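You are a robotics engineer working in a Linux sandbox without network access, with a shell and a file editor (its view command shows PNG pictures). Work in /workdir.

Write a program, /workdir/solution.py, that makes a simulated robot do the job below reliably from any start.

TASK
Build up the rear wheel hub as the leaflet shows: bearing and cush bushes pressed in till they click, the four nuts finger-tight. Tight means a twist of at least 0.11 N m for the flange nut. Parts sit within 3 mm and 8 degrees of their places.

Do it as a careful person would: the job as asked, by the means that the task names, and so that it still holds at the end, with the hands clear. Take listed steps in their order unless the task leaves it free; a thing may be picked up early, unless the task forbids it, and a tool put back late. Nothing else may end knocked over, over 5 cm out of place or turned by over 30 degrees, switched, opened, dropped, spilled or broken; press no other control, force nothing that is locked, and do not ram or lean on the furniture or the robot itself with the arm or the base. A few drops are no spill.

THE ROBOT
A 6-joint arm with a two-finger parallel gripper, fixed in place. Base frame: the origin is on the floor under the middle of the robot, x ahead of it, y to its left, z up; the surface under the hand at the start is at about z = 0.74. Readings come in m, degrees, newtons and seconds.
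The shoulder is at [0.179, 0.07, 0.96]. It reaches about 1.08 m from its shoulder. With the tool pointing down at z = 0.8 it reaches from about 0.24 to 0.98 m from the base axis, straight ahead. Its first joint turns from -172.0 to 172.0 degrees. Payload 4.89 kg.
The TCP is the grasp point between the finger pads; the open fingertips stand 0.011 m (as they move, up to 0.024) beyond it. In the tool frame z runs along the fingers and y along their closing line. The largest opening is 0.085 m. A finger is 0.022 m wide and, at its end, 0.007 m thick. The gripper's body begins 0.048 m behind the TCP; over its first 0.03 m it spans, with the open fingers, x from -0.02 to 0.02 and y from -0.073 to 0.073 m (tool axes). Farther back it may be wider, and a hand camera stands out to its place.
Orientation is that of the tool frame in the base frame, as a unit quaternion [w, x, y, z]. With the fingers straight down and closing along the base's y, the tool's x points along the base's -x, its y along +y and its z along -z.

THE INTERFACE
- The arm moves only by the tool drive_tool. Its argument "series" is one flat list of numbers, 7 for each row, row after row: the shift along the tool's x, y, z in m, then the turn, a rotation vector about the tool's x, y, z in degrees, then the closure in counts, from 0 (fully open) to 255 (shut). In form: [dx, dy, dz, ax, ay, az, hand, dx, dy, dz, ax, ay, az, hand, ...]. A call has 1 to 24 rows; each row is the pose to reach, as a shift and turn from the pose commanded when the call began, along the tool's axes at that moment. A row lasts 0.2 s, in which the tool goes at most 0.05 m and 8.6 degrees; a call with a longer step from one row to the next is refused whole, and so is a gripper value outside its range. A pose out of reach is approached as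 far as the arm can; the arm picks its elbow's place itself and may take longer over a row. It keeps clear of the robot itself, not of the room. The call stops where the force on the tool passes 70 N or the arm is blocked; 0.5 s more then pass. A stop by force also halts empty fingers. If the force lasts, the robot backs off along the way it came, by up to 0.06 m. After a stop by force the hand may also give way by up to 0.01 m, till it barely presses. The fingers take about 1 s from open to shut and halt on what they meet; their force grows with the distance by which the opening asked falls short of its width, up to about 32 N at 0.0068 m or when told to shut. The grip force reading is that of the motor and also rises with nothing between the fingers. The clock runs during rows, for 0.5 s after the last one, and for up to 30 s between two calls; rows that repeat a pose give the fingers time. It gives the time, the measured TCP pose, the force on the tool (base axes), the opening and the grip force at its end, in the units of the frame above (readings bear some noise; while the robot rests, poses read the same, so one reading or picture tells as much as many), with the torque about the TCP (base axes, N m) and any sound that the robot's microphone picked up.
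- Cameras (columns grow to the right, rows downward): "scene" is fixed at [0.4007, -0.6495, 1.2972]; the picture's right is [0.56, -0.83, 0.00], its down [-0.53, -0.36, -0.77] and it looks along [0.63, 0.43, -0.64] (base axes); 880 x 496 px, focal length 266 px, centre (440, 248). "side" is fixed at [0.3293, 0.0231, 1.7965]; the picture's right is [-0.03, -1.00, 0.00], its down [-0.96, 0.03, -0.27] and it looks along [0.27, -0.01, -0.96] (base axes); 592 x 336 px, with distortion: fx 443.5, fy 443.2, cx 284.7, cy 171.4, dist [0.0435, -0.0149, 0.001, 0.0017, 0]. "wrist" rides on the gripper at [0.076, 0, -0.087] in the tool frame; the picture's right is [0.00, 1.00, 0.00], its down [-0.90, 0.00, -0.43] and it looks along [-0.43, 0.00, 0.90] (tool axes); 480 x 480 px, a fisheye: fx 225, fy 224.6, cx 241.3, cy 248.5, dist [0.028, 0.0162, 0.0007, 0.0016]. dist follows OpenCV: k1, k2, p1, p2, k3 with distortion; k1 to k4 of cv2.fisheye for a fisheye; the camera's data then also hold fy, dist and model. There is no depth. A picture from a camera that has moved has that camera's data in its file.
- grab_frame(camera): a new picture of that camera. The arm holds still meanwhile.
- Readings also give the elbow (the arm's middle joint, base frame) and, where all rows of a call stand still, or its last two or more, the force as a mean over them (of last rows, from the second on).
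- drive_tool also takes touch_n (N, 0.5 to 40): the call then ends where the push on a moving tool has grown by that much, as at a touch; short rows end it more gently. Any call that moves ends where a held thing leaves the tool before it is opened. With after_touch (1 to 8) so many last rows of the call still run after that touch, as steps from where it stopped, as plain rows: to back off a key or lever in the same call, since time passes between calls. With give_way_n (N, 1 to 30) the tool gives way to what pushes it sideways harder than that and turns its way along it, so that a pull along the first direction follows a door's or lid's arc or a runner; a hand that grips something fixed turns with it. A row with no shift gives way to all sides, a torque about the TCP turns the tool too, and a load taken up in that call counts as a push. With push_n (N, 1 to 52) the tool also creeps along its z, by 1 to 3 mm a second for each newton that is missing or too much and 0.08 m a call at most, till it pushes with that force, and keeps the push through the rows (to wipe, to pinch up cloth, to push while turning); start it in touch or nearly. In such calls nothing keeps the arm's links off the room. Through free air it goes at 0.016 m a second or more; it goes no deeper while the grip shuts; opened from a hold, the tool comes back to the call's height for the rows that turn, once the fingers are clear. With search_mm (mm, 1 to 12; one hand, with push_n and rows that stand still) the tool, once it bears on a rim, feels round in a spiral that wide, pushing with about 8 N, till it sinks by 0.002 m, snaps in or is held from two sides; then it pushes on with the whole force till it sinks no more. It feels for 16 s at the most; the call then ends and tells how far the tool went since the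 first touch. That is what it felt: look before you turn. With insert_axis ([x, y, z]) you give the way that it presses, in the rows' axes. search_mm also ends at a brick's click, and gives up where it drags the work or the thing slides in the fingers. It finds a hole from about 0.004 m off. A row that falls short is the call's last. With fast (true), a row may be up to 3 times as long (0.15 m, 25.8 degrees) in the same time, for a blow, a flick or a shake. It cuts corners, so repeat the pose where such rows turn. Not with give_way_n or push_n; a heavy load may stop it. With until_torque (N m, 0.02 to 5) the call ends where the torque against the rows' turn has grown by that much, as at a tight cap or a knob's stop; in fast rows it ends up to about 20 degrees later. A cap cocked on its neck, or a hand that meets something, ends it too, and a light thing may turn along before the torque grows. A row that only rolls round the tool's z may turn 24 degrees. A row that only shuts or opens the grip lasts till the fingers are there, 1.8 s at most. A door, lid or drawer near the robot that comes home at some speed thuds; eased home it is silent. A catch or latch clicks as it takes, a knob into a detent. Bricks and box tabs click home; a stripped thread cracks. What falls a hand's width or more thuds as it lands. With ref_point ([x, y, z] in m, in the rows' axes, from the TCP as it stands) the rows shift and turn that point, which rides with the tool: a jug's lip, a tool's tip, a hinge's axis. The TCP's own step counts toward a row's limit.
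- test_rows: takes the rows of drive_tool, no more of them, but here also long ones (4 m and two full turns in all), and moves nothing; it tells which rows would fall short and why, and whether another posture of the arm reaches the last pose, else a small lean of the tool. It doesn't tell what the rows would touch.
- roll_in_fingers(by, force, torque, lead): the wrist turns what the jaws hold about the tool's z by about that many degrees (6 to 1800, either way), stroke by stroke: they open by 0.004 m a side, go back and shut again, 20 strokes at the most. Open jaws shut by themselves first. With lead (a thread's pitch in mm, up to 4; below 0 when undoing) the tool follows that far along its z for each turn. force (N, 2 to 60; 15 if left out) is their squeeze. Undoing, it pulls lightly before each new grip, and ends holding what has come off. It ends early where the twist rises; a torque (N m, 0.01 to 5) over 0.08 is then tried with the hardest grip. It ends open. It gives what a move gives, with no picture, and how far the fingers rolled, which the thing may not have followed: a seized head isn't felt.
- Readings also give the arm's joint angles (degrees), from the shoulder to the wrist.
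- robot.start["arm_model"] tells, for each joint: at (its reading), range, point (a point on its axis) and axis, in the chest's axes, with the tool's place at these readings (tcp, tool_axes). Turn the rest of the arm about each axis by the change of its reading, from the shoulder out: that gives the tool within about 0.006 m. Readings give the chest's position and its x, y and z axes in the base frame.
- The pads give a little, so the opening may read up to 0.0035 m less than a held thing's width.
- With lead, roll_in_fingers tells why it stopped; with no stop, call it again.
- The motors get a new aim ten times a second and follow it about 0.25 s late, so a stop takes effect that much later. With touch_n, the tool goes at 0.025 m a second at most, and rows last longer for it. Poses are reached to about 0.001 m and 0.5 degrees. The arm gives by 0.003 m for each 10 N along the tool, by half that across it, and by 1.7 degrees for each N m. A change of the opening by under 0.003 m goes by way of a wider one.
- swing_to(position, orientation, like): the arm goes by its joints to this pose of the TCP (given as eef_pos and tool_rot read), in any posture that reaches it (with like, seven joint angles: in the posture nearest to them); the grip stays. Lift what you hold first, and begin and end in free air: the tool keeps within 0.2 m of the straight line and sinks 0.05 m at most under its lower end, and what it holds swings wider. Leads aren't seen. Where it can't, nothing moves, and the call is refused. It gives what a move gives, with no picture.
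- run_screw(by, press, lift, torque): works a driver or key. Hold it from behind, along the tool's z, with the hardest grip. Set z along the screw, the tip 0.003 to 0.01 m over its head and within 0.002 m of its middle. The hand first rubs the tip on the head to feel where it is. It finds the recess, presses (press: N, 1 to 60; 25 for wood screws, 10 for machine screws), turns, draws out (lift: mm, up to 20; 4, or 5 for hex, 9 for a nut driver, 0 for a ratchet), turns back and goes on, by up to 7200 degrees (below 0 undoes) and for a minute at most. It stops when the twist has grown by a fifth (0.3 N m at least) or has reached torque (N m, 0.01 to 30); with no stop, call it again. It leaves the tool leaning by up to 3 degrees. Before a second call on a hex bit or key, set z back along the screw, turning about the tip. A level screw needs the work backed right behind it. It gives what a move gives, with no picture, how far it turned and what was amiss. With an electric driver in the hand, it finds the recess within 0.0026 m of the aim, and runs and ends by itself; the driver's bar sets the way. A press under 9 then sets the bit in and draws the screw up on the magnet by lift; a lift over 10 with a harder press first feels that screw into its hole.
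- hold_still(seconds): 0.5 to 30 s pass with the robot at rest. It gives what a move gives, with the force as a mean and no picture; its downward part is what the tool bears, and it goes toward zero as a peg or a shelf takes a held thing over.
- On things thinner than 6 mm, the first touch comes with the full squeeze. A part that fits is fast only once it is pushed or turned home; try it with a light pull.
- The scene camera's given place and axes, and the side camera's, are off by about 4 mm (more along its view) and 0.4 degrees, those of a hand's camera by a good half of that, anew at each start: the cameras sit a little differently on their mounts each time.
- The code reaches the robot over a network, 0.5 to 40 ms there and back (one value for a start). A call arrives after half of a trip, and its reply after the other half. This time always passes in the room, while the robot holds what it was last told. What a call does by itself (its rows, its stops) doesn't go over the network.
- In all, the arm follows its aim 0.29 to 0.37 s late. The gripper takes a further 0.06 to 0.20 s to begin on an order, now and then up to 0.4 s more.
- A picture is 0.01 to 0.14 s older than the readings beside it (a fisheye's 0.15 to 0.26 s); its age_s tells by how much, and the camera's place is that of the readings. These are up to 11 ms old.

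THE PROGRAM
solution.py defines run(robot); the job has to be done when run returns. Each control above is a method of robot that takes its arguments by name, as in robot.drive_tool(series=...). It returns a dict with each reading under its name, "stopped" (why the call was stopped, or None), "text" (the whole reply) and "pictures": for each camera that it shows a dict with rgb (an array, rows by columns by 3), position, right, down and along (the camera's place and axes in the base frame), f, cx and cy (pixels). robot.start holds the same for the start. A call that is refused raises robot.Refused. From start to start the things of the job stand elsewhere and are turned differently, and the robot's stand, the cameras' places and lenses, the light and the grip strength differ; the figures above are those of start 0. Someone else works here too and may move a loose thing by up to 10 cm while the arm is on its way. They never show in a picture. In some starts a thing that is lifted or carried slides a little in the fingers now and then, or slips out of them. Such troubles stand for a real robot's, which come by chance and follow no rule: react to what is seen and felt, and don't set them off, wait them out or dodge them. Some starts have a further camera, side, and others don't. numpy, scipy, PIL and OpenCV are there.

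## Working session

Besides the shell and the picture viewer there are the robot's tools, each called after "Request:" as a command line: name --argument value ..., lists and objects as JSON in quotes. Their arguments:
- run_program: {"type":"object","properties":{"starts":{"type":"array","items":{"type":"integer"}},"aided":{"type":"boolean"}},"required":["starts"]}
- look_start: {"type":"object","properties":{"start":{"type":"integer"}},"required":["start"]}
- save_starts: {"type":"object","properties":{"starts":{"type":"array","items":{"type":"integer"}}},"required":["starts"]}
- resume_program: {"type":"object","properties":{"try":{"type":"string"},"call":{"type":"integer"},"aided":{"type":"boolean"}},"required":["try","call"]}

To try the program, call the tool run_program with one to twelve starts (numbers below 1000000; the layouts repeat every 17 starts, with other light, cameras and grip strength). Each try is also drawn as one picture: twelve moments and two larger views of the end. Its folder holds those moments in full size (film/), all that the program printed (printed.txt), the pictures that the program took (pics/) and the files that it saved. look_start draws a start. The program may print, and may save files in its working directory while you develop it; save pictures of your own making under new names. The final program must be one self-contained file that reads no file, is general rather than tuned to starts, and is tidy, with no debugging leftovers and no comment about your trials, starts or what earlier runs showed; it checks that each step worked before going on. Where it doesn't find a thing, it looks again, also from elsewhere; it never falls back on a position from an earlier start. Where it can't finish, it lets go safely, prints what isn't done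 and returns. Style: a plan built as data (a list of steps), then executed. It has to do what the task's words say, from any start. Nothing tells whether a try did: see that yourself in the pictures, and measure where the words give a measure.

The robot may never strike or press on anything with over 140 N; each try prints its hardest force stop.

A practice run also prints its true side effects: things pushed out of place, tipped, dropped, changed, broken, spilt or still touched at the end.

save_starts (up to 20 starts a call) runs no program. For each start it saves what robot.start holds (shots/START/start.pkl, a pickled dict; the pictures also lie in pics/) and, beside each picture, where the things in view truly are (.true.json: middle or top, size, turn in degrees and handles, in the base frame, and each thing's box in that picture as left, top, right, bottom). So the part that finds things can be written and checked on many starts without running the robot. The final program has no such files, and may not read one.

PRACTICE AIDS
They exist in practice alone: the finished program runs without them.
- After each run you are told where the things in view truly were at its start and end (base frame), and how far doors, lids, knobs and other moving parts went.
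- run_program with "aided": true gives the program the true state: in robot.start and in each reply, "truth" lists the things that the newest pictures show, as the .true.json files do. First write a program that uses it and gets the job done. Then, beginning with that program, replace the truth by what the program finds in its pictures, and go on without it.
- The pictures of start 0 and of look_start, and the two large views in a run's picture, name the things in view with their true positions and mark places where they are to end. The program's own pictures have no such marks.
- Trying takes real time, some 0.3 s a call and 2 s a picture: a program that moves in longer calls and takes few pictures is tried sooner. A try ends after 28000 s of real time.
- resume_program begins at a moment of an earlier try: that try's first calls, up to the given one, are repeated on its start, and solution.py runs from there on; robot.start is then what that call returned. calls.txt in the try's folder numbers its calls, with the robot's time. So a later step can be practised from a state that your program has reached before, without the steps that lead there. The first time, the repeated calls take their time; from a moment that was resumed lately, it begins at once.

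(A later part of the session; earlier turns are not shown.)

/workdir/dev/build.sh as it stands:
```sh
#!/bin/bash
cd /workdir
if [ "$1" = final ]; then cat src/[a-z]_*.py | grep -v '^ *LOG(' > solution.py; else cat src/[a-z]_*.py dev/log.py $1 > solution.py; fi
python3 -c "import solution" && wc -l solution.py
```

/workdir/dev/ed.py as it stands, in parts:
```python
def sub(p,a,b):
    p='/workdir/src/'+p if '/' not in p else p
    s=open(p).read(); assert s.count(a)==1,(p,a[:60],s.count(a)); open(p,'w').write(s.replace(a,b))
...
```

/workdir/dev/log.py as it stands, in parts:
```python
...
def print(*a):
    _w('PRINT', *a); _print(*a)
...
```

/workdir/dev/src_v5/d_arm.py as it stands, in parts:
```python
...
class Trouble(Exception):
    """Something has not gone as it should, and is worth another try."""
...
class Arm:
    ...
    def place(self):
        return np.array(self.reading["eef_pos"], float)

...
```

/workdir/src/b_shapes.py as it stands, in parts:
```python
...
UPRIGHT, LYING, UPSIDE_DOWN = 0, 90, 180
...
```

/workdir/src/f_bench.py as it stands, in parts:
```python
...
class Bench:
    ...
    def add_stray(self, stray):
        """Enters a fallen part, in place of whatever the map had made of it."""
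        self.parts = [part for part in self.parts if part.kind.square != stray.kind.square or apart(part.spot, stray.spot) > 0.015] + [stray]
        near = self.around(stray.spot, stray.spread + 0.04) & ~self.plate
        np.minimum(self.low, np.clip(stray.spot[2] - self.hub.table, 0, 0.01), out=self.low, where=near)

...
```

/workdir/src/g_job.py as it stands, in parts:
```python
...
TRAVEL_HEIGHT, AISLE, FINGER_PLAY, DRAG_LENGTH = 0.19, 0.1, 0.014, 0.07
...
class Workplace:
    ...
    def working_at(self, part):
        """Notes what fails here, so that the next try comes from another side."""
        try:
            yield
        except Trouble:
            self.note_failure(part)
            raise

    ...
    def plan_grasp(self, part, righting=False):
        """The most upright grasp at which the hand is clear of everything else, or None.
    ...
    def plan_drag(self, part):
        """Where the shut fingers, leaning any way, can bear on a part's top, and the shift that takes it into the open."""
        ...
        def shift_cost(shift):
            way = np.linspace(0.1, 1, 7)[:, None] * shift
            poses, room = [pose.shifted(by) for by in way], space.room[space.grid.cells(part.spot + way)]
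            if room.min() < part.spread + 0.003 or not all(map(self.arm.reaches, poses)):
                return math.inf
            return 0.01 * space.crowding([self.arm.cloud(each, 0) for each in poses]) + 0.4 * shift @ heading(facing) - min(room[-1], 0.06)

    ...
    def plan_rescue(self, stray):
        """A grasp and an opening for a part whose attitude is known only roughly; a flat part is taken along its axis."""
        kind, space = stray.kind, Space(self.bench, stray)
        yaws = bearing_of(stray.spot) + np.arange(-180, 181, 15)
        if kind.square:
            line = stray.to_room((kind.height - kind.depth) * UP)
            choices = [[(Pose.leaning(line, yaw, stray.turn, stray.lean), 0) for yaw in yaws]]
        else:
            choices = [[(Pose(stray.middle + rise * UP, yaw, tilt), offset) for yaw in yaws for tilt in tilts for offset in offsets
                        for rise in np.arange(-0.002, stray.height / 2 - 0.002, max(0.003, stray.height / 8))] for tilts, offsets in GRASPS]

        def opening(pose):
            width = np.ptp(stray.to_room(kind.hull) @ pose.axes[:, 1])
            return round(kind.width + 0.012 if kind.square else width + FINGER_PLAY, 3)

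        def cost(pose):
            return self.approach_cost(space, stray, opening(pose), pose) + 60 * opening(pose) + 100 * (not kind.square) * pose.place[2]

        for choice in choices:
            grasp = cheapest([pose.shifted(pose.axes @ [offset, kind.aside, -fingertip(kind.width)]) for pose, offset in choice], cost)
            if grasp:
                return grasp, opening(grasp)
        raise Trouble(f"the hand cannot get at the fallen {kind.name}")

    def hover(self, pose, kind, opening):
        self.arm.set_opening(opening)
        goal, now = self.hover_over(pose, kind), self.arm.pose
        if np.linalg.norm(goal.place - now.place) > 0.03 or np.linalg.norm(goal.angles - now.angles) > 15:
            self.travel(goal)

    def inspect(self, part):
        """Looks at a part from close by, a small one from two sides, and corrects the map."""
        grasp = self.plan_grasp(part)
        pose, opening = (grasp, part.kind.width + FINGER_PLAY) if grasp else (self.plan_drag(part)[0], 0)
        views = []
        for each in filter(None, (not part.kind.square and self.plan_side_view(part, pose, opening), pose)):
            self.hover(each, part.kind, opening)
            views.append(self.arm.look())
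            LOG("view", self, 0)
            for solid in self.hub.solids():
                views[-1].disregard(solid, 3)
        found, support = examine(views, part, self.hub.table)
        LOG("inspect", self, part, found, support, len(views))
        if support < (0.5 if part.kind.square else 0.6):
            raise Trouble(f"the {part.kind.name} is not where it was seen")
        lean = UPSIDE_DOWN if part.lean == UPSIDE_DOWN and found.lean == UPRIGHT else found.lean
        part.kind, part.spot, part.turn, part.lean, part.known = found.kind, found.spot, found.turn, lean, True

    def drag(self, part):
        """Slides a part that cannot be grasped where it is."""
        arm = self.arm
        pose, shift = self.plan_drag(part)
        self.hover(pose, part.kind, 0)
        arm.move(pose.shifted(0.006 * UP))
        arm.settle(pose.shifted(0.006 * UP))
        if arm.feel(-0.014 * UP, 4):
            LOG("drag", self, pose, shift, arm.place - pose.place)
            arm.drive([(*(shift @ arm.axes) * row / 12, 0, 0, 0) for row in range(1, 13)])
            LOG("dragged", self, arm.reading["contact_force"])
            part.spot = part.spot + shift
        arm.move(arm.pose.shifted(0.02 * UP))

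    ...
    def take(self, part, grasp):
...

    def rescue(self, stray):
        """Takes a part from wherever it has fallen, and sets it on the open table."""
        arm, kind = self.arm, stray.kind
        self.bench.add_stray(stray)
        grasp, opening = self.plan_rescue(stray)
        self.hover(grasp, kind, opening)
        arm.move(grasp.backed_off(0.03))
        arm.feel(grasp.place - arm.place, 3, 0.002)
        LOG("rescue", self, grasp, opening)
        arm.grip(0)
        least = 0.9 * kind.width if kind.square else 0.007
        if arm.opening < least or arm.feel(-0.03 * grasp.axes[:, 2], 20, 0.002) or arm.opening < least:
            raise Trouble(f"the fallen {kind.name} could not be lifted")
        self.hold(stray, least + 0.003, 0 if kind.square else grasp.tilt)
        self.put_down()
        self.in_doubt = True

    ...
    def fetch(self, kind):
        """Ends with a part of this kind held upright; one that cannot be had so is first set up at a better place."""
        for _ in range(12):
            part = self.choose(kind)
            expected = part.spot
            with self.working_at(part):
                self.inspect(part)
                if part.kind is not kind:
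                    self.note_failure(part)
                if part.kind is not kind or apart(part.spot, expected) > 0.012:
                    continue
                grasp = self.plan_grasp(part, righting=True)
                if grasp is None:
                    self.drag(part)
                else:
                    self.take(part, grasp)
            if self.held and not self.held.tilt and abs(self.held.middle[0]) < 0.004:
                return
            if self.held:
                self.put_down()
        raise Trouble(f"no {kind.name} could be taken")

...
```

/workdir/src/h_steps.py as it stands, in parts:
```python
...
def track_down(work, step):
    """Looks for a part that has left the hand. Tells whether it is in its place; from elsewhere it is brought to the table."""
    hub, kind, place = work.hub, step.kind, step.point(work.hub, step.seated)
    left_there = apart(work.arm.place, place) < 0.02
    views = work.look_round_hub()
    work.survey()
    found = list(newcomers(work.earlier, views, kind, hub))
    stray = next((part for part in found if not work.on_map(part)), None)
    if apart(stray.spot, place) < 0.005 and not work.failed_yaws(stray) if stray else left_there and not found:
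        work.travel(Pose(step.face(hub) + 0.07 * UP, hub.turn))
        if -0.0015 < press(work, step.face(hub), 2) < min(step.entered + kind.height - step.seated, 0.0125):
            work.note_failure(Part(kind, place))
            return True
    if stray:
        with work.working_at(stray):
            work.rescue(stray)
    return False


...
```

```bash
cd /workdir; grep -nE "PRINT|DROP|newcomer|rescue|survey|inspect|took| top " runs/046_start17/log.txt | cut -c1-230 | awk 'length>0' | head -90
```

```text
3:   81 #53 survey hub [0.6601 0.0301 0.8279] -0.24 rier cket ring bush tube bush bush ring ring bush  nut llar  nut llar  nut  nut
4:  104 #58 inspect 2 distance tube -> distance tube 0.82 yaw/tilt 88 0 0 at [0.5731 0.1187] turn 0.0 0 | true distance tube [0.1, -0.3] 179.0 0
6:  112 #63 took distance tube opening 0.0181 foot [-1.2, 0.0, 32.5] 0.0 off [0.7, -0.0, -0.1] yaw/tilt 87.7 0
8:      DROP distance tube offsets [-0.7, -0.3] height 143.6
9:PRINT distance tube: the arm was stopped: forced drop
11:PRINT While freeing the hand: the distance tube has slipped out of the fingers
13:  162 #94 survey hub [0.6601 0.0301 0.8279] -0.24 rier cket ring bush bush bush ring ring bush  nut llar_  nut llar  nut  nut
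14:       newcomer distance tube [2.2, 8.7] 87.6 lean 82 support 2.31 | true distance tube [-0.7, 4.8, -4.5] 69
15:       newcomer distance tube [-12.2, -22.1] 77.4 lean 89 support 0
16:  204 #98 rescue yaw/tilt/cant [48.  0.  0.] opening 0.037 short [-0.5, -1.5, 0.1]
18:  242 #118 survey hub [0.6601 0.0301 0.8279] -0.24 rier cket tube_ ring bush bush bush ring ring bush  nut  nut llar  nut  nut
19:  274 #122 inspect 2 distance tube -> distance tube 0.94 yaw/tilt 16 0 0 at [0.4818 0.1481] turn 16.62 90 | true distance tube [-0.2, 0.1] 107.0 90
20:  285 #127 took distance tube opening 0.0176 foot [-5.8, -0.0, 18.1] 42.0 off [-0.0, 0.3, 0.3] yaw/tilt 16.62 -48
21:  307 #136 inspect 2 distance tube -> distance tube 0.84 yaw/tilt -27 0 0 at [0.4715 0.1443] turn 0.0 0 | true distance tube [-0.5, 0.3] 16.0 0
23:  314 #141 took distance tube opening 0.0177 foot [-0.3, 0.0, 32.8] 0.0 off [-0.5, 0.1, 0.2] yaw/tilt -26.98 0
27:  334 #152 top 4 N excess 0.1 clicks 0
28:  359 #165 inspect 2 bearing -> bearing 0.94 yaw/tilt 4 0 0 at [ 0.5319 -0.0028] turn 0.0 0 | true wheel bearing [-0.1, 0.2] 23.0 0
30:  366 #170 took bearing opening 0.0363 foot [0.4, 0.0, 22.6] 0.0 off [-0.1, -0.3, 0.3] yaw/tilt 3.7 0
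35:  384 #181 top 12 N excess 0.2 clicks 1
36:  407 #193 inspect 2 cush bush -> cush bush 0.79 yaw/tilt 68 0 0 at [ 0.6391 -0.0938] turn 0.0 0 | true cush bush [0.1, 0.2] -60.0 0
38:  414 #198 took cush bush opening 0.0217 foot [-0.0, -0.0, 24.6] 0.0 off [-0.7, -0.3, 0.6] yaw/tilt 67.65 0
43:  434 #209 top 12 N excess 0.2 clicks 2
44:  457 #221 inspect 2 cush bush -> cush bush 0.0 yaw/tilt 67 0 0 at [ 0.6328 -0.2875] turn 0.0 0 | true cush bush [-54.2, 36.5] 177.0 0
45:PRINT cush bush 2: the cush bush is not where it was seen
48:  482 #238 survey hub [0.6601 0.0301 0.8279] -0.24 rier cket bush bush ring ring bush  nut llar  nut llar  nut  nut
49:  518 #242 inspect 2 cush bush -> cush bush 0.87 yaw/tilt 19 0 0 at [ 0.5632 -0.2629] turn 0.0 0 | true cush bush [0.2, 1.1] 112.0 0
51:  526 #247 took cush bush opening 0.0222 foot [0.6, -0.0, 23.7] 0.0 off [-0.1, 0.4, -0.3] yaw/tilt 18.98 0
58:  547 #260 top 12 N excess 0.1 clicks 3
59:  570 #272 inspect 2 cush bush -> cush bush 0.8 yaw/tilt 63 0 0 at [ 0.5378 -0.2899] turn 0.0 0 | true cush bush [-0.2, 0.1] 73.0 0
61:  578 #277 took cush bush opening 0.0217 foot [1.0, -0.0, 23.4] 0.0 off [-0.3, 0.3, -0.6] yaw/tilt 63.67 0
68:  599 #290 top 12 N excess 0.1 clicks 4
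69:  622 #302 inspect 2 cush bush -> cush bush 0.82 yaw/tilt 67 0 0 at [ 0.6872 -0.3234] turn 0.0 0 | true cush bush [0.2, 0.6] 177.0 0
71:  629 #307 took cush bush opening 0.0218 foot [0.3, -0.0, 24.2] 0.0 off [-0.0, 0.3, 0.2] yaw/tilt 66.8 0
73:      DROP cush bush offsets [-0.3, -36.8] height 135.1
74:PRINT cush bush 4: the arm was stopped: forced drop
76:PRINT While freeing the hand: the cush bush has slipped out of the fingers
78:  677 #338 survey hub [0.6601 0.0301 0.8279] -0.24 rier cket ring ring  nut llar  nut llar  nut  nut
79:       newcomer cush bush [-5.3, -41.8] 90.8 lean 89 support 2.5 | true cush bush [-7.4, -1.6, -5.3] 51
80:       newcomer cush bush [6.9, -38.1] 94.1 lean 59 support 0.24
81:  712 #341 rescue yaw/tilt/cant [-106.    0.    0.] opening 0.039 short [0.7, -0.3, 1.6]
82:      DROP None offsets [-5.1, -42.7] height 139.4
84:PRINT cush bush 4: the fallen cush bush could not be lifted
87:  752 #368 survey hub [0.6601 0.0301 0.8279] -0.24 rier cket ring ring  nut  nut llar  nut  nut
88:       newcomer cush bush [-6.1, -36.7] 92.8 lean 39 support 2.64 | true cush bush [-7.1, 2.5, -3.4] 73
89:       newcomer cush bush [7.8, -42.6] 92.7 lean 73 support 0.52 | true cush bush [6.7, -3.5, -3.5] 73
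90:  787 #371 rescue yaw/tilt/cant [-166.    0.    0.] opening 0.037 short [-0.7, -1.4, -1.7]
92:  829 #392 survey hub [0.6601 0.0301 0.8279] -0.24 rier cket bush_ ring ring  nut llar  nut llar  nut  nut
93:  862 #396 inspect 2 cush bush -> cush bush 0.87 yaw/tilt -97 0 0 at [ 0.6418 -0.2494] turn 80.04 90 | true cush bush [-0.2, 0.6] 171.0 90
94:  872 #401 took cush bush opening 0.021 foot [-0.3, 0.0, 23.6] -48.0 off [-0.2, -0.1, -0.5] yaw/tilt -99.96 42
95:  896 #411 inspect 2 cush bush -> cush bush 0.89 yaw/tilt -17 0 0 at [ 0.6496 -0.2553] turn 0.0 0 | true cush bush [0.6, -0.3] -38.0 0
97:  904 #416 took cush bush opening 0.0217 foot [-0.0, -0.0, 24.5] 0.0 off [-0.1, -0.0, 0.5] yaw/tilt -17.46 0
102:  923 #427 top 12 N excess 0.1 clicks 5
103:  940 #437 inspect 1 sprocket carrier -> sprocket carrier 0.8 yaw/tilt 0 0 0 at [ 0.5085 -0.1666] turn -38.66 0 | true sprocket carrier [0.5, 0.4] 142.0 0
105:  950 #443 took sprocket carrier opening 0.044 foot [1.1, 0.0, 31.1] 0.0 off [-0.0, -0.9, -0.1] yaw/tilt -38.66 0
119:  982 #466 top 4 N excess 0.1 clicks 5
120:  999 #476 inspect 1 sprocket -> sprocket 0.99 yaw/tilt -10 0 0 at [0.6531 0.2796] turn 79.0 0 | true bright drive sprocket [0.1, 0.6] -101.0 0
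122: 1007 #481 took sprocket opening 0.0524 foot [0.0, -46.7, 17.4] 0.0 off [-0.5, -0.1, 0.9] yaw/tilt -11.0 0
125:      DROP sprocket offsets [1.4, 294.9] height 190.3
126:PRINT sprocket: the arm was stopped: forced drop
128:PRINT While freeing the hand: the sprocket has slipped out of the fingers
130: 1053 #512 survey hub [0.6601 0.0301 0.8279] -0.24 cket ring ring  nut llar  nut  nut llar  nut  nut
131:       newcomer sprocket [-294.9, -199.1] 71.0 lean 47 support 0.0
132: 1087 #515 inspect 1 sprocket -> sprocket 0.94 yaw/tilt 77 0 0 at [0.6527 0.2821] turn 77.13 0 | true bright drive sprocket [-0.3, 0.1] -103.0 0
134: 1095 #520 took sprocket opening 0.0522 foot [0.2, -46.7, 16.5] 0.0 off [-0.1, -0.1, 0.2] yaw/tilt 77.13 0
138: 1114 #531 top 4 N excess 0.2 clicks 5
139: 1122 #535 top 4 N excess 0.0 clicks 5
140: 1146 #547 inspect 2 axle collar -> axle collar 0.94 yaw/tilt 37 0 0 at [0.8    0.0207] turn 0.0 0 | true axle collar [-0.0, 0.7] -29.0 0
141: 1157 #551 inspect 2 flange nut -> flange nut 1.0 yaw/tilt 40 0 0 at [ 0.7187 -0.1563] turn 0.0 0 | true flange nut [-0.3, 0.7] -147.0 0
143: 1164 #556 took flange nut opening 0.0147 foot [0.9, 0.0, 24.1] 0.0 off [0.9, 0.3, 0.4] yaw/tilt 39.73 0
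169: 1305 #623 inspect 2 flange nut -> flange nut 1.0 yaw/tilt 4 0 0 at [0.7963 0.222 ] turn 0.0 0 | true flange nut [0.3, 1.0] 138.0 0
171: 1311 #628 took flange nut opening 0.0145 foot [-0.2, 0.0, 23.3] 0.0 off [0.2, -0.2, -0.4] yaw/tilt 3.58 0
173:      DROP flange nut offsets [-30.0, -27.8] height 192.3
174:PRINT flange nut 2: the arm was stopped: forced drop
176:PRINT While freeing the hand: the flange nut has slipped out of the fingers
178: 1358 #659 survey hub [0.6601 0.0301 0.8279] -0.24 ring ring llar llar  nut  nut
179:       newcomer flange nut [9.5, 29.5] 111.1 lean 20 support 2.47 | true flange nut [-0.3, 0.6, 0.9] 0
180:       newcomer flange nut [141.8, -10.2] 14.4 lean 76 support -0.0709
181: 1395 #662 rescue yaw/tilt/cant [5. 0. 0.] opening 0.034 short [-0.0, -0.7, -0.1]
182:PRINT flange nut 2: the fallen flange nut could not be lifted
185: 1434 #688 survey hub [0.6601 0.0301 0.8279] -0.24 ring ring llar llar  nut  nut
186:       newcomer flange nut [9.6, 30.9] 110.8 lean 16 support 2.64 | true flange nut [-0.2, 1.0, 0.7] 0
187:       newcomer flange nut [142.9, -9.6] 14.7 lean 72 support -0.0379
188: 1475 #692 rescue yaw/tilt/cant [155.   0.   0.] opening 0.033 short [-0.7, 0.3, -0.6]
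190: 1518 #713 survey hub [0.6601 0.0301 0.8279] -0.24 ring ring  nut llar_ llar  nut  nut
191: 1547 #717 inspect 2 flange nut -> flange nut 1.0 yaw/tilt -90 0 0 at [ 0.6586 -0.1607] turn 0.0 0 | true flange nut [-0.4, 0.3] 3.0 0
193: 1554 #722 took flange nut opening 0.0132 foot [0.2, -0.0, 23.4] 0.0 off [0.1, 0.2, -0.3] yaw/tilt -89.71 0
220: 1697 #789 inspect 2 flange nut -> flange nut 1.0 yaw/tilt 86 0 0 at [0.8538 0.273 ] turn 0.0 0 | true flange nut [-0.2, 0.0] -118.0 0
222: 1703 #794 took flange nut opening 0.0127 foot [6.3, 0.0, 24.2] 0.0 off [0.3, 0.3, 0.5] yaw/tilt 85.73 0
223: 1727 #804 inspect 2 flange nut -> flange nut 1.0 yaw/tilt -10 0 0 at [ 0.6582 -0.1606] turn 0.0 0 | true flange nut [0.2, 0.4] 136.0 0
225: 1734 #809 took flange nut opening 0.0127 foot [-0.4, 0.0, 23.9] 0.0 off [0.3, -0.3, 0.2] yaw/tilt -9.71 0
```

```bash
cd /workdir; grep -vE " view |heard" runs/046_start18/log.txt | cut -c1-230 | head -85
```

```text
    0 #0 begin
       sprocket 0.84
   80 #53 survey hub [ 0.4878 -0.5163  0.8281] -45.17 rier cket bush  nut bush bush bush ring ring  nut  nut  nut llar tube ring llar
  102 #57 inspect 2 distance tube -> distance tube 0.81 yaw/tilt -135 0 0 at [ 0.3442 -0.835 ] turn 0.0 0 | true distance tube [-0.8, -0.0] -142.0 0
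  110 #62 bore -0.0008 true [1.4, -0.3, 0.6] tilt 0
  110 #62 took distance tube opening 0.0182 foot [-0.5, -0.0, 32.9] 0.0 off [0.3, -0.8, 0.3] yaw/tilt -135.6 0
  116 #65 slide 0.0013 true [0.9, 0.5, 0.1] tilt 0
  116 #65 inhand opening 0.0182 true-thought [0.9, 0.5, 0.1] turn 0.0 tilt 0
  118 #67 lowered distance tube reached -12.3 off [-0.1, 0.1] F [0.1, 0.5, -0.2]
  119 #68 lowered distance tube reached -12.3 off [-0.1, -0.0] F [0.2, -0.6, 0.0]
  121 #69 lowered distance tube reached -12.4 off [-0.3, 0.3] F [0.4, -0.3, -0.4]
  122 #71 slide 0.0011 true [1.5, 0.5, 0.2] tilt 2
  122 #71 inhand opening 0.0178 true-thought [1.5, 0.5, 0.2] turn 0.0 tilt 2
  125 #73 lowered distance tube reached -12.3 off [0.6, -0.7] F [0.4, -0.1, -0.1]
  126 #74 lowered distance tube reached -12.4 off [0.7, -0.7] F [0.4, -0.5, 1.3]
  128 #75 lowered distance tube reached -12.4 off [1.3, -0.9] F [1.4, -0.2, -0.1]
  129 #77 slide 0.0008 true [1.8, -0.4, -0.2] tilt 4
  129 #77 inhand opening 0.0178 true-thought [1.8, -0.4, -0.2] turn 0.0 tilt 4
  132 #79 lowered distance tube reached -12.5 off [-0.0, 0.4] F [0.7, -0.6, 0.8]
  133 #80 lowered distance tube reached -12.6 off [-0.1, 0.4] F [0.8, -0.5, 0.4]
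  134 #81 lowered distance tube reached -12.5 off [-0.5, 0.9] F [1.0, -0.4, -0.1]
PRINT distance tube: it does not go in
  136 #82 trouble clicks 0 [('tube', [0.486, -0.514, 0.85], 5)]
  156 #92 inspect 2 distance tube -> distance tube 0.9 yaw/tilt -68 0 0 at [ 0.2253 -0.684 ] turn 0.0 0 | true distance tube [-0.7, 0.0] -80.0 0
  162 #97 bore 0.0003 true [-0.6, 0.3, 0.6] tilt 0
  162 #97 took distance tube opening 0.0175 foot [1.2, -0.0, 33.3] 0.0 off [0.7, -0.6, 0.7] yaw/tilt -67.77 0
  167 #100 slide -0.0002 true [-0.8, -0.2, -0.3] tilt 0
  167 #100 inhand opening 0.0175 true-thought [-0.8, -0.2, -0.3] turn 0.0 tilt 0
  171 #102 lowered distance tube reached -29.9 off [-0.6, 0.1] F [0.2, -0.5, -0.5]
  182 #108 top 4 N excess -0.1 clicks 0
  204 #120 inspect 2 bearing -> bearing 0.9 yaw/tilt 19 0 0 at [ 0.6253 -0.5545] turn 0.0 0 | true wheel bearing [-0.7, -0.5] -49.0 0
  211 #125 bore -0.0004 true [-0.2, -0.4, 0.1] tilt 0
  211 #125 took bearing opening 0.0367 foot [-0.5, 0.0, 22.5] 0.0 off [-0.1, -0.2, 0.2] yaw/tilt 10.44 0
      FORCED
      DROP bearing offsets [-1.1, 0.2] height 159.2
PRINT bearing: the arm was stopped: forced drop
  220 #130 trouble clicks 0 [('ring', [0.487, -0.545, 0.834], 180)]
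PRINT While freeing the hand: the bearing has slipped out of the fingers
       sprocket 0.81
  258 #156 survey hub [ 0.4878 -0.5163  0.8281] -45.17 rier cket bush  nut bush bush bush ring ring  nut  nut  nut llar_ llar
       newcomer bearing [18.7, -22.0] 93.4 lean 8 support 2.39 | true wheel bearing [-1.6, -0.0, -0.5] 180
       newcomer bearing [10.0, -19.9] 85.9 lean 67 support 0.0882
  289 #159 rescue yaw/tilt/cant [-108.    0.    0.] opening 0.052 short [0.1, 0.2, -0.0]
       sprocket 0.91
  326 #179 survey hub [ 0.4878 -0.5163  0.8281] -45.17 rier cket bush  nut bush bush ring bush ring ring  nut  nut  nut llar
  361 #183 inspect 2 bearing -> bearing 0.95 yaw/tilt -131 0 0 at [ 0.2273 -0.6856] turn 0.0 0
  366 #188 bore -0.0001 true [0.3, 0.9, 0.1] tilt 180
  366 #188 took bearing opening 0.0357 foot [0.2, 0.0, 21.6] 0.0 off [-0.2, -0.2, -0.7] yaw/tilt -131.66 0
  372 #191 slide 0.0006 true [0.5, -0.1, -0.3] tilt 180
  372 #191 inhand opening 0.0357 true-thought [0.5, -0.1, -6.3] turn 0.0 tilt 180
  375 #193 lowered bearing reached -4.7 off [-0.0, 0.0] F [-0.4, -0.2, 0.2]
  385 #199 top 12 N excess -0.1 clicks 1
  408 #211 inspect 2 cush bush -> cush bush 0.93 yaw/tilt 20 0 0 at [ 0.3357 -0.5092] turn 0.0 0 | true cush bush [-0.3, -0.2] -43.0 0
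  414 #216 bore 0.0003 true [-0.6, 0.5, 0.1] tilt 0
  414 #216 took cush bush opening 0.0217 foot [0.6, 0.0, 23.5] 0.0 off [0.5, -0.3, -0.5] yaw/tilt 19.4 0
      FORCED
      DROP cush bush offsets [37.7, -0.2] height 136.4
PRINT cush bush 1: the arm was stopped: forced drop
  423 #221 trouble clicks 1 [('ring', [0.488, -0.516, 0.822], 180), ('bush', [0.519, -0.619, 0.751], 90)]
PRINT While freeing the hand: the cush bush has slipped out of the fingers
       sprocket 0.82
  461 #247 survey hub [ 0.4878 -0.5163  0.8281] -45.17 rier cket bush  nut bush bush ring ring  nut  nut  nut  nut bush_ llar
       newcomer cush bush [94.5, -49.6] 11.8 lean 73 support 1.87 | true cush bush [0.2, 0.7, 0.9] 90
       newcomer cush bush [-314.4, 169.9] 29.7 lean 61 support 0.0
PRINT cush bush 1: the hand cannot get at the cush bush
  461 #247 trouble clicks 1 [('ring', [0.488, -0.516, 0.822], 180), ('bush', [0.519, -0.619, 0.751], 90)]
       sprocket 0.76
  526 #272 survey hub [ 0.4878 -0.5163  0.8281] -45.17 rier cket bush  nut bush bush ring ring  nut  nut  nut  nut bush_ llar
       newcomer cush bush [95.0, -50.0] 10.2 lean 85 support 1.97 | true cush bush [0.3, 0.1, -0.8] 90
       newcomer cush bush [-315.5, 174.8] 32.0 lean 22 support 0.0
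  560 #276 inspect 2 cush bush -> cush bush 0.98 yaw/tilt -136 0 0 at [ 0.2316 -0.4065] turn 0.0 0 | true cush bush [-0.4, 0.5] -166.0 0
  566 #281 bore -0.0001 true [0.1, 0.7, 0.1] tilt 0
  566 #281 took cush bush opening 0.0222 foot [-0.5, 0.0, 23.5] 0.0 off [0.3, 0.2, -0.5] yaw/tilt -136.33 0
  572 #284 slide 0.0002 true [0.8, 0.1, -0.2] tilt 0
  572 #284 inhand opening 0.0213 true-thought [0.8, 0.1, -0.2] turn 0.0 tilt 0
  575 #286 lowered cush bush 1 reached -2.3 off [0.2, 0.3] F [0.9, -0.7, -1.2]
  577 #287 lowered cush bush 1 reached -9.9 off [0.4, 0.4] F [-0.1, -1.1, -0.1]
  587 #293 top 12 N excess 0.0 clicks 2
PRINT cush bush 2: the hand cannot get at the cush bush
  599 #301 trouble clicks 2 [('ring', [0.488, -0.516, 0.822], 180), ('bush', [0.519, -0.619, 0.751], 90)]
       sprocket 0.9
  627 #318 survey hub [ 0.4878 -0.5163  0.8281] -45.17 rier cket  nut bush bush ring ring  nut  nut  nut bush_ bush_ llar
PRINT cush bush 2: the hand cannot get at the cush bush
  627 #318 trouble clicks 2 [('ring', [0.488, -0.516, 0.822], 180), ('bush', [0.519, -0.619, 0.751], 90)]
       sprocket 0.83
```

```bash
cd /workdir; sed -n 181,184p runs/046_start17/log.txt | cut -c1-200; cat > /tmp/e3.py <<'EOF'
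import sys; sys.path[:0]=['dev','.']
from ed import *
sub('g_job.py','''            way = np.linspace(0.1, 1, 7)[:, None] * shift
''','''            way = np.linspace(0, 1, 8)[:, None] * shift
''')
sub('g_job.py','if room.min() < part.spread + 0.003 or','if room.min() < min(part.spread + 0.003, room[0]) or')
sub('g_job.py','''        """A grasp and an opening for a part whose attitude is known only roughly; a flat part is taken along its axis."""''','''        """Any grasp that will lift a fallen part, with the opening for it, or None; a flat part is taken along its axis."""''')
sub('g_job.py','''+ 100 * (not kind.square) * pose.place[2]''','''+ 250 * (not kind.square) * pose.place[2]''')
sub('g_job.py','''                return grasp, opening(grasp)
        raise Trouble(f"the hand cannot get at the fallen {kind.name}")
''','''                return grasp, opening(grasp)
        return None

    def plan_access(self, part, righting=False):
        """The best way to get at a part: the hand's pose and opening, and the deed that follows."""
        grasp = self.plan_grasp(part, righting) if part.lean in (UPRIGHT, LYING, UPSIDE_DOWN) else None
        if grasp:
            return grasp, part.kind.width + FINGER_PLAY, partial(self.take, part, grasp)
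        rescue = self.plan_rescue(part) if part.lean else None
        if rescue:
            return *rescue, partial(self.rescue, part, *rescue)
        pose, shift = self.plan_drag(part)
        return pose, 0, partial(self.drag, part, pose, shift)
''')
sub('g_job.py','''        grasp = self.plan_grasp(part)
        pose, opening = (grasp, part.kind.width + FINGER_PLAY) if grasp else (self.plan_drag(part)[0], 0)
''','''        pose, opening, _ = self.plan_access(part)
''')
sub('g_job.py','''    def drag(self, part):
        """Slides a part that cannot be grasped where it is."""
        arm = self.arm
        pose, shift = self.plan_drag(part)
''','''    def drag(self, part, pose, shift):
        """Slides a part that cannot be grasped where it is."""
        arm = self.arm
''')
sub('g_job.py','''    def rescue(self, stray):''','''    def rescue(self, stray, grasp, opening):''')
sub('g_job.py','''        self.bench.add_stray(stray)
        grasp, opening = self.plan_rescue(stray)
''','')
sub('g_job.py','''                grasp = self.plan_grasp(part, righting=True)
                if grasp is None:
                    self.drag(part)
                else:
                    self.take(part, grasp)
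''','''                *_, deed = self.plan_access(part, righting=True)
                deed()
''')
sub('h_steps.py','''        with work.working_at(stray):
            work.rescue(stray)
''','''        work.bench.add_stray(stray)
        with work.working_at(stray):
            *_, deed = work.plan_access(stray)
            deed()
        if work.astray:
            raise Trouble("the fallen part has only been shifted")
''')
EOF
python3 /tmp/e3.py; dev/build.sh; cat dev/t11.py
```

```text
 1395 #662 rescue yaw/tilt/cant [5. 0. 0.] opening 0.034 short [-0.0, -0.7, -0.1]
PRINT flange nut 2: the fallen flange nut could not be lifted
 1396 #663 trouble clicks 5 []
       sprocket 0.21
1681 solution.py
from io_ import *; from shots import *
import pickle,time,sys
L=lib(); L.LOG=lambda *a:print(a[0],round(a[2],2),end=' ')
class R: start=pickle.load(open('/workdir/shots/0/start.pkl','rb'))
N={'distance tube':'distance tube','wheel bearing':'bearing','cush bush':'cush bush','flange nut':'flange nut','axle collar':'axle collar','sprocket carrier':'sprocket carrier','bright drive sprocket':'sprocket'}
K={k.name:k for k in (*L.SMALL_KINDS,L.CARRIER,L.SPROCKET)}
for run in sys.argv[1:]:
    hub,vs,m=first_survey(L,run) if run>'021' else (*survey(L,run),0)
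    w=L.Workplace(R); w.hub=hub; t=time.time(); w.bench=L.Bench(hub,vs); out=['%s %.0fs'%(run,time.time()-t)]
    used=set()
    for T in truth(int(run.split('start')[1])):
        if T['name'] not in N: continue
        p=min(w.bench.parts,key=lambda p:L.apart(p.spot,T['centre']))
        if L.apart(p.spot,T['centre'])>0.012: out.append('MISSING '+T['name']+str(T['centre'])); continue
        used.add(id(p)); k=K[N[T['name']]]
        if p.kind is not k: out.append('%s>%s'%(k.name[-4:],p.kind.name[-4:]))
        if k is L.SPROCKET: out.append('rest %.3f'%(p.spot[2]-hub.table))
        p.kind=k; t=time.time(); g=w.plan_grasp(p)
        if g is None:
            try: pose,sh=w.plan_drag(p); out.append('DRAG %s %s %s %.0fs'%(k.name,pose.angles.round(),np.round(hub.offsets(hub.top+sh),3),time.time()-t))
            except L.Trouble as e: out.append(str(e))
        elif g.tilt: out.append('%s@%d'%(k.name[-4:],g.tilt))
    out.append('extra '+' '.join('%s%.2f'%(p.kind.name[-4:],hub.offsets(p.spot)[1]) for p in w.bench.parts if id(p) not in used))
    print(' | '.join(out),flush=True)
```

```bash
cd /workdir; dev/build.sh dev/x5.py; cat > dev/sum2.py <<'EOF'
import glob,sys,re
for d in sorted(glob.glob('/workdir/runs/%s*'%sys.argv[1]),key=lambda d:int(d.split('start')[1])):
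    L=open(d+'/log.txt').read().splitlines(); n=int(d.split('start')[1])
    if len(sys.argv)>2 and str(n) not in sys.argv[2:]: continue
    print('==',n,'layout',n%17,'|',L[-1][:150])
    for i,l in enumerate(L):
        l=l.strip()
        if 'forced drop' in l or 'While freeing' in l and 'slipped' in l: continue
        if l.startswith('newcomer') and float(l.split('support ')[1].split()[0])<0.4: continue
        m=re.search(r'inspect \d .* -> (.*?) (\d\.\d+|0) .* (\d+) \| true (.*?) \[(.*?)\] \S+ (\d+)',l)
        bad=m and (m[1][-4:]!=m[4][-4:] or (m[3]=='90')!=(60<int(m[6])<120) or max(abs(float(x)) for x in m[5].split(','))>1.6)
        if bad or re.search(r'PRINT|DROP|drag |stop:|crack|newcomer|rescue',l): print('  ',i+1,re.sub(r'yaw/tilt\S* |offsets |  +','',l)[:170])
EOF
```

```text
1707 solution.py
```

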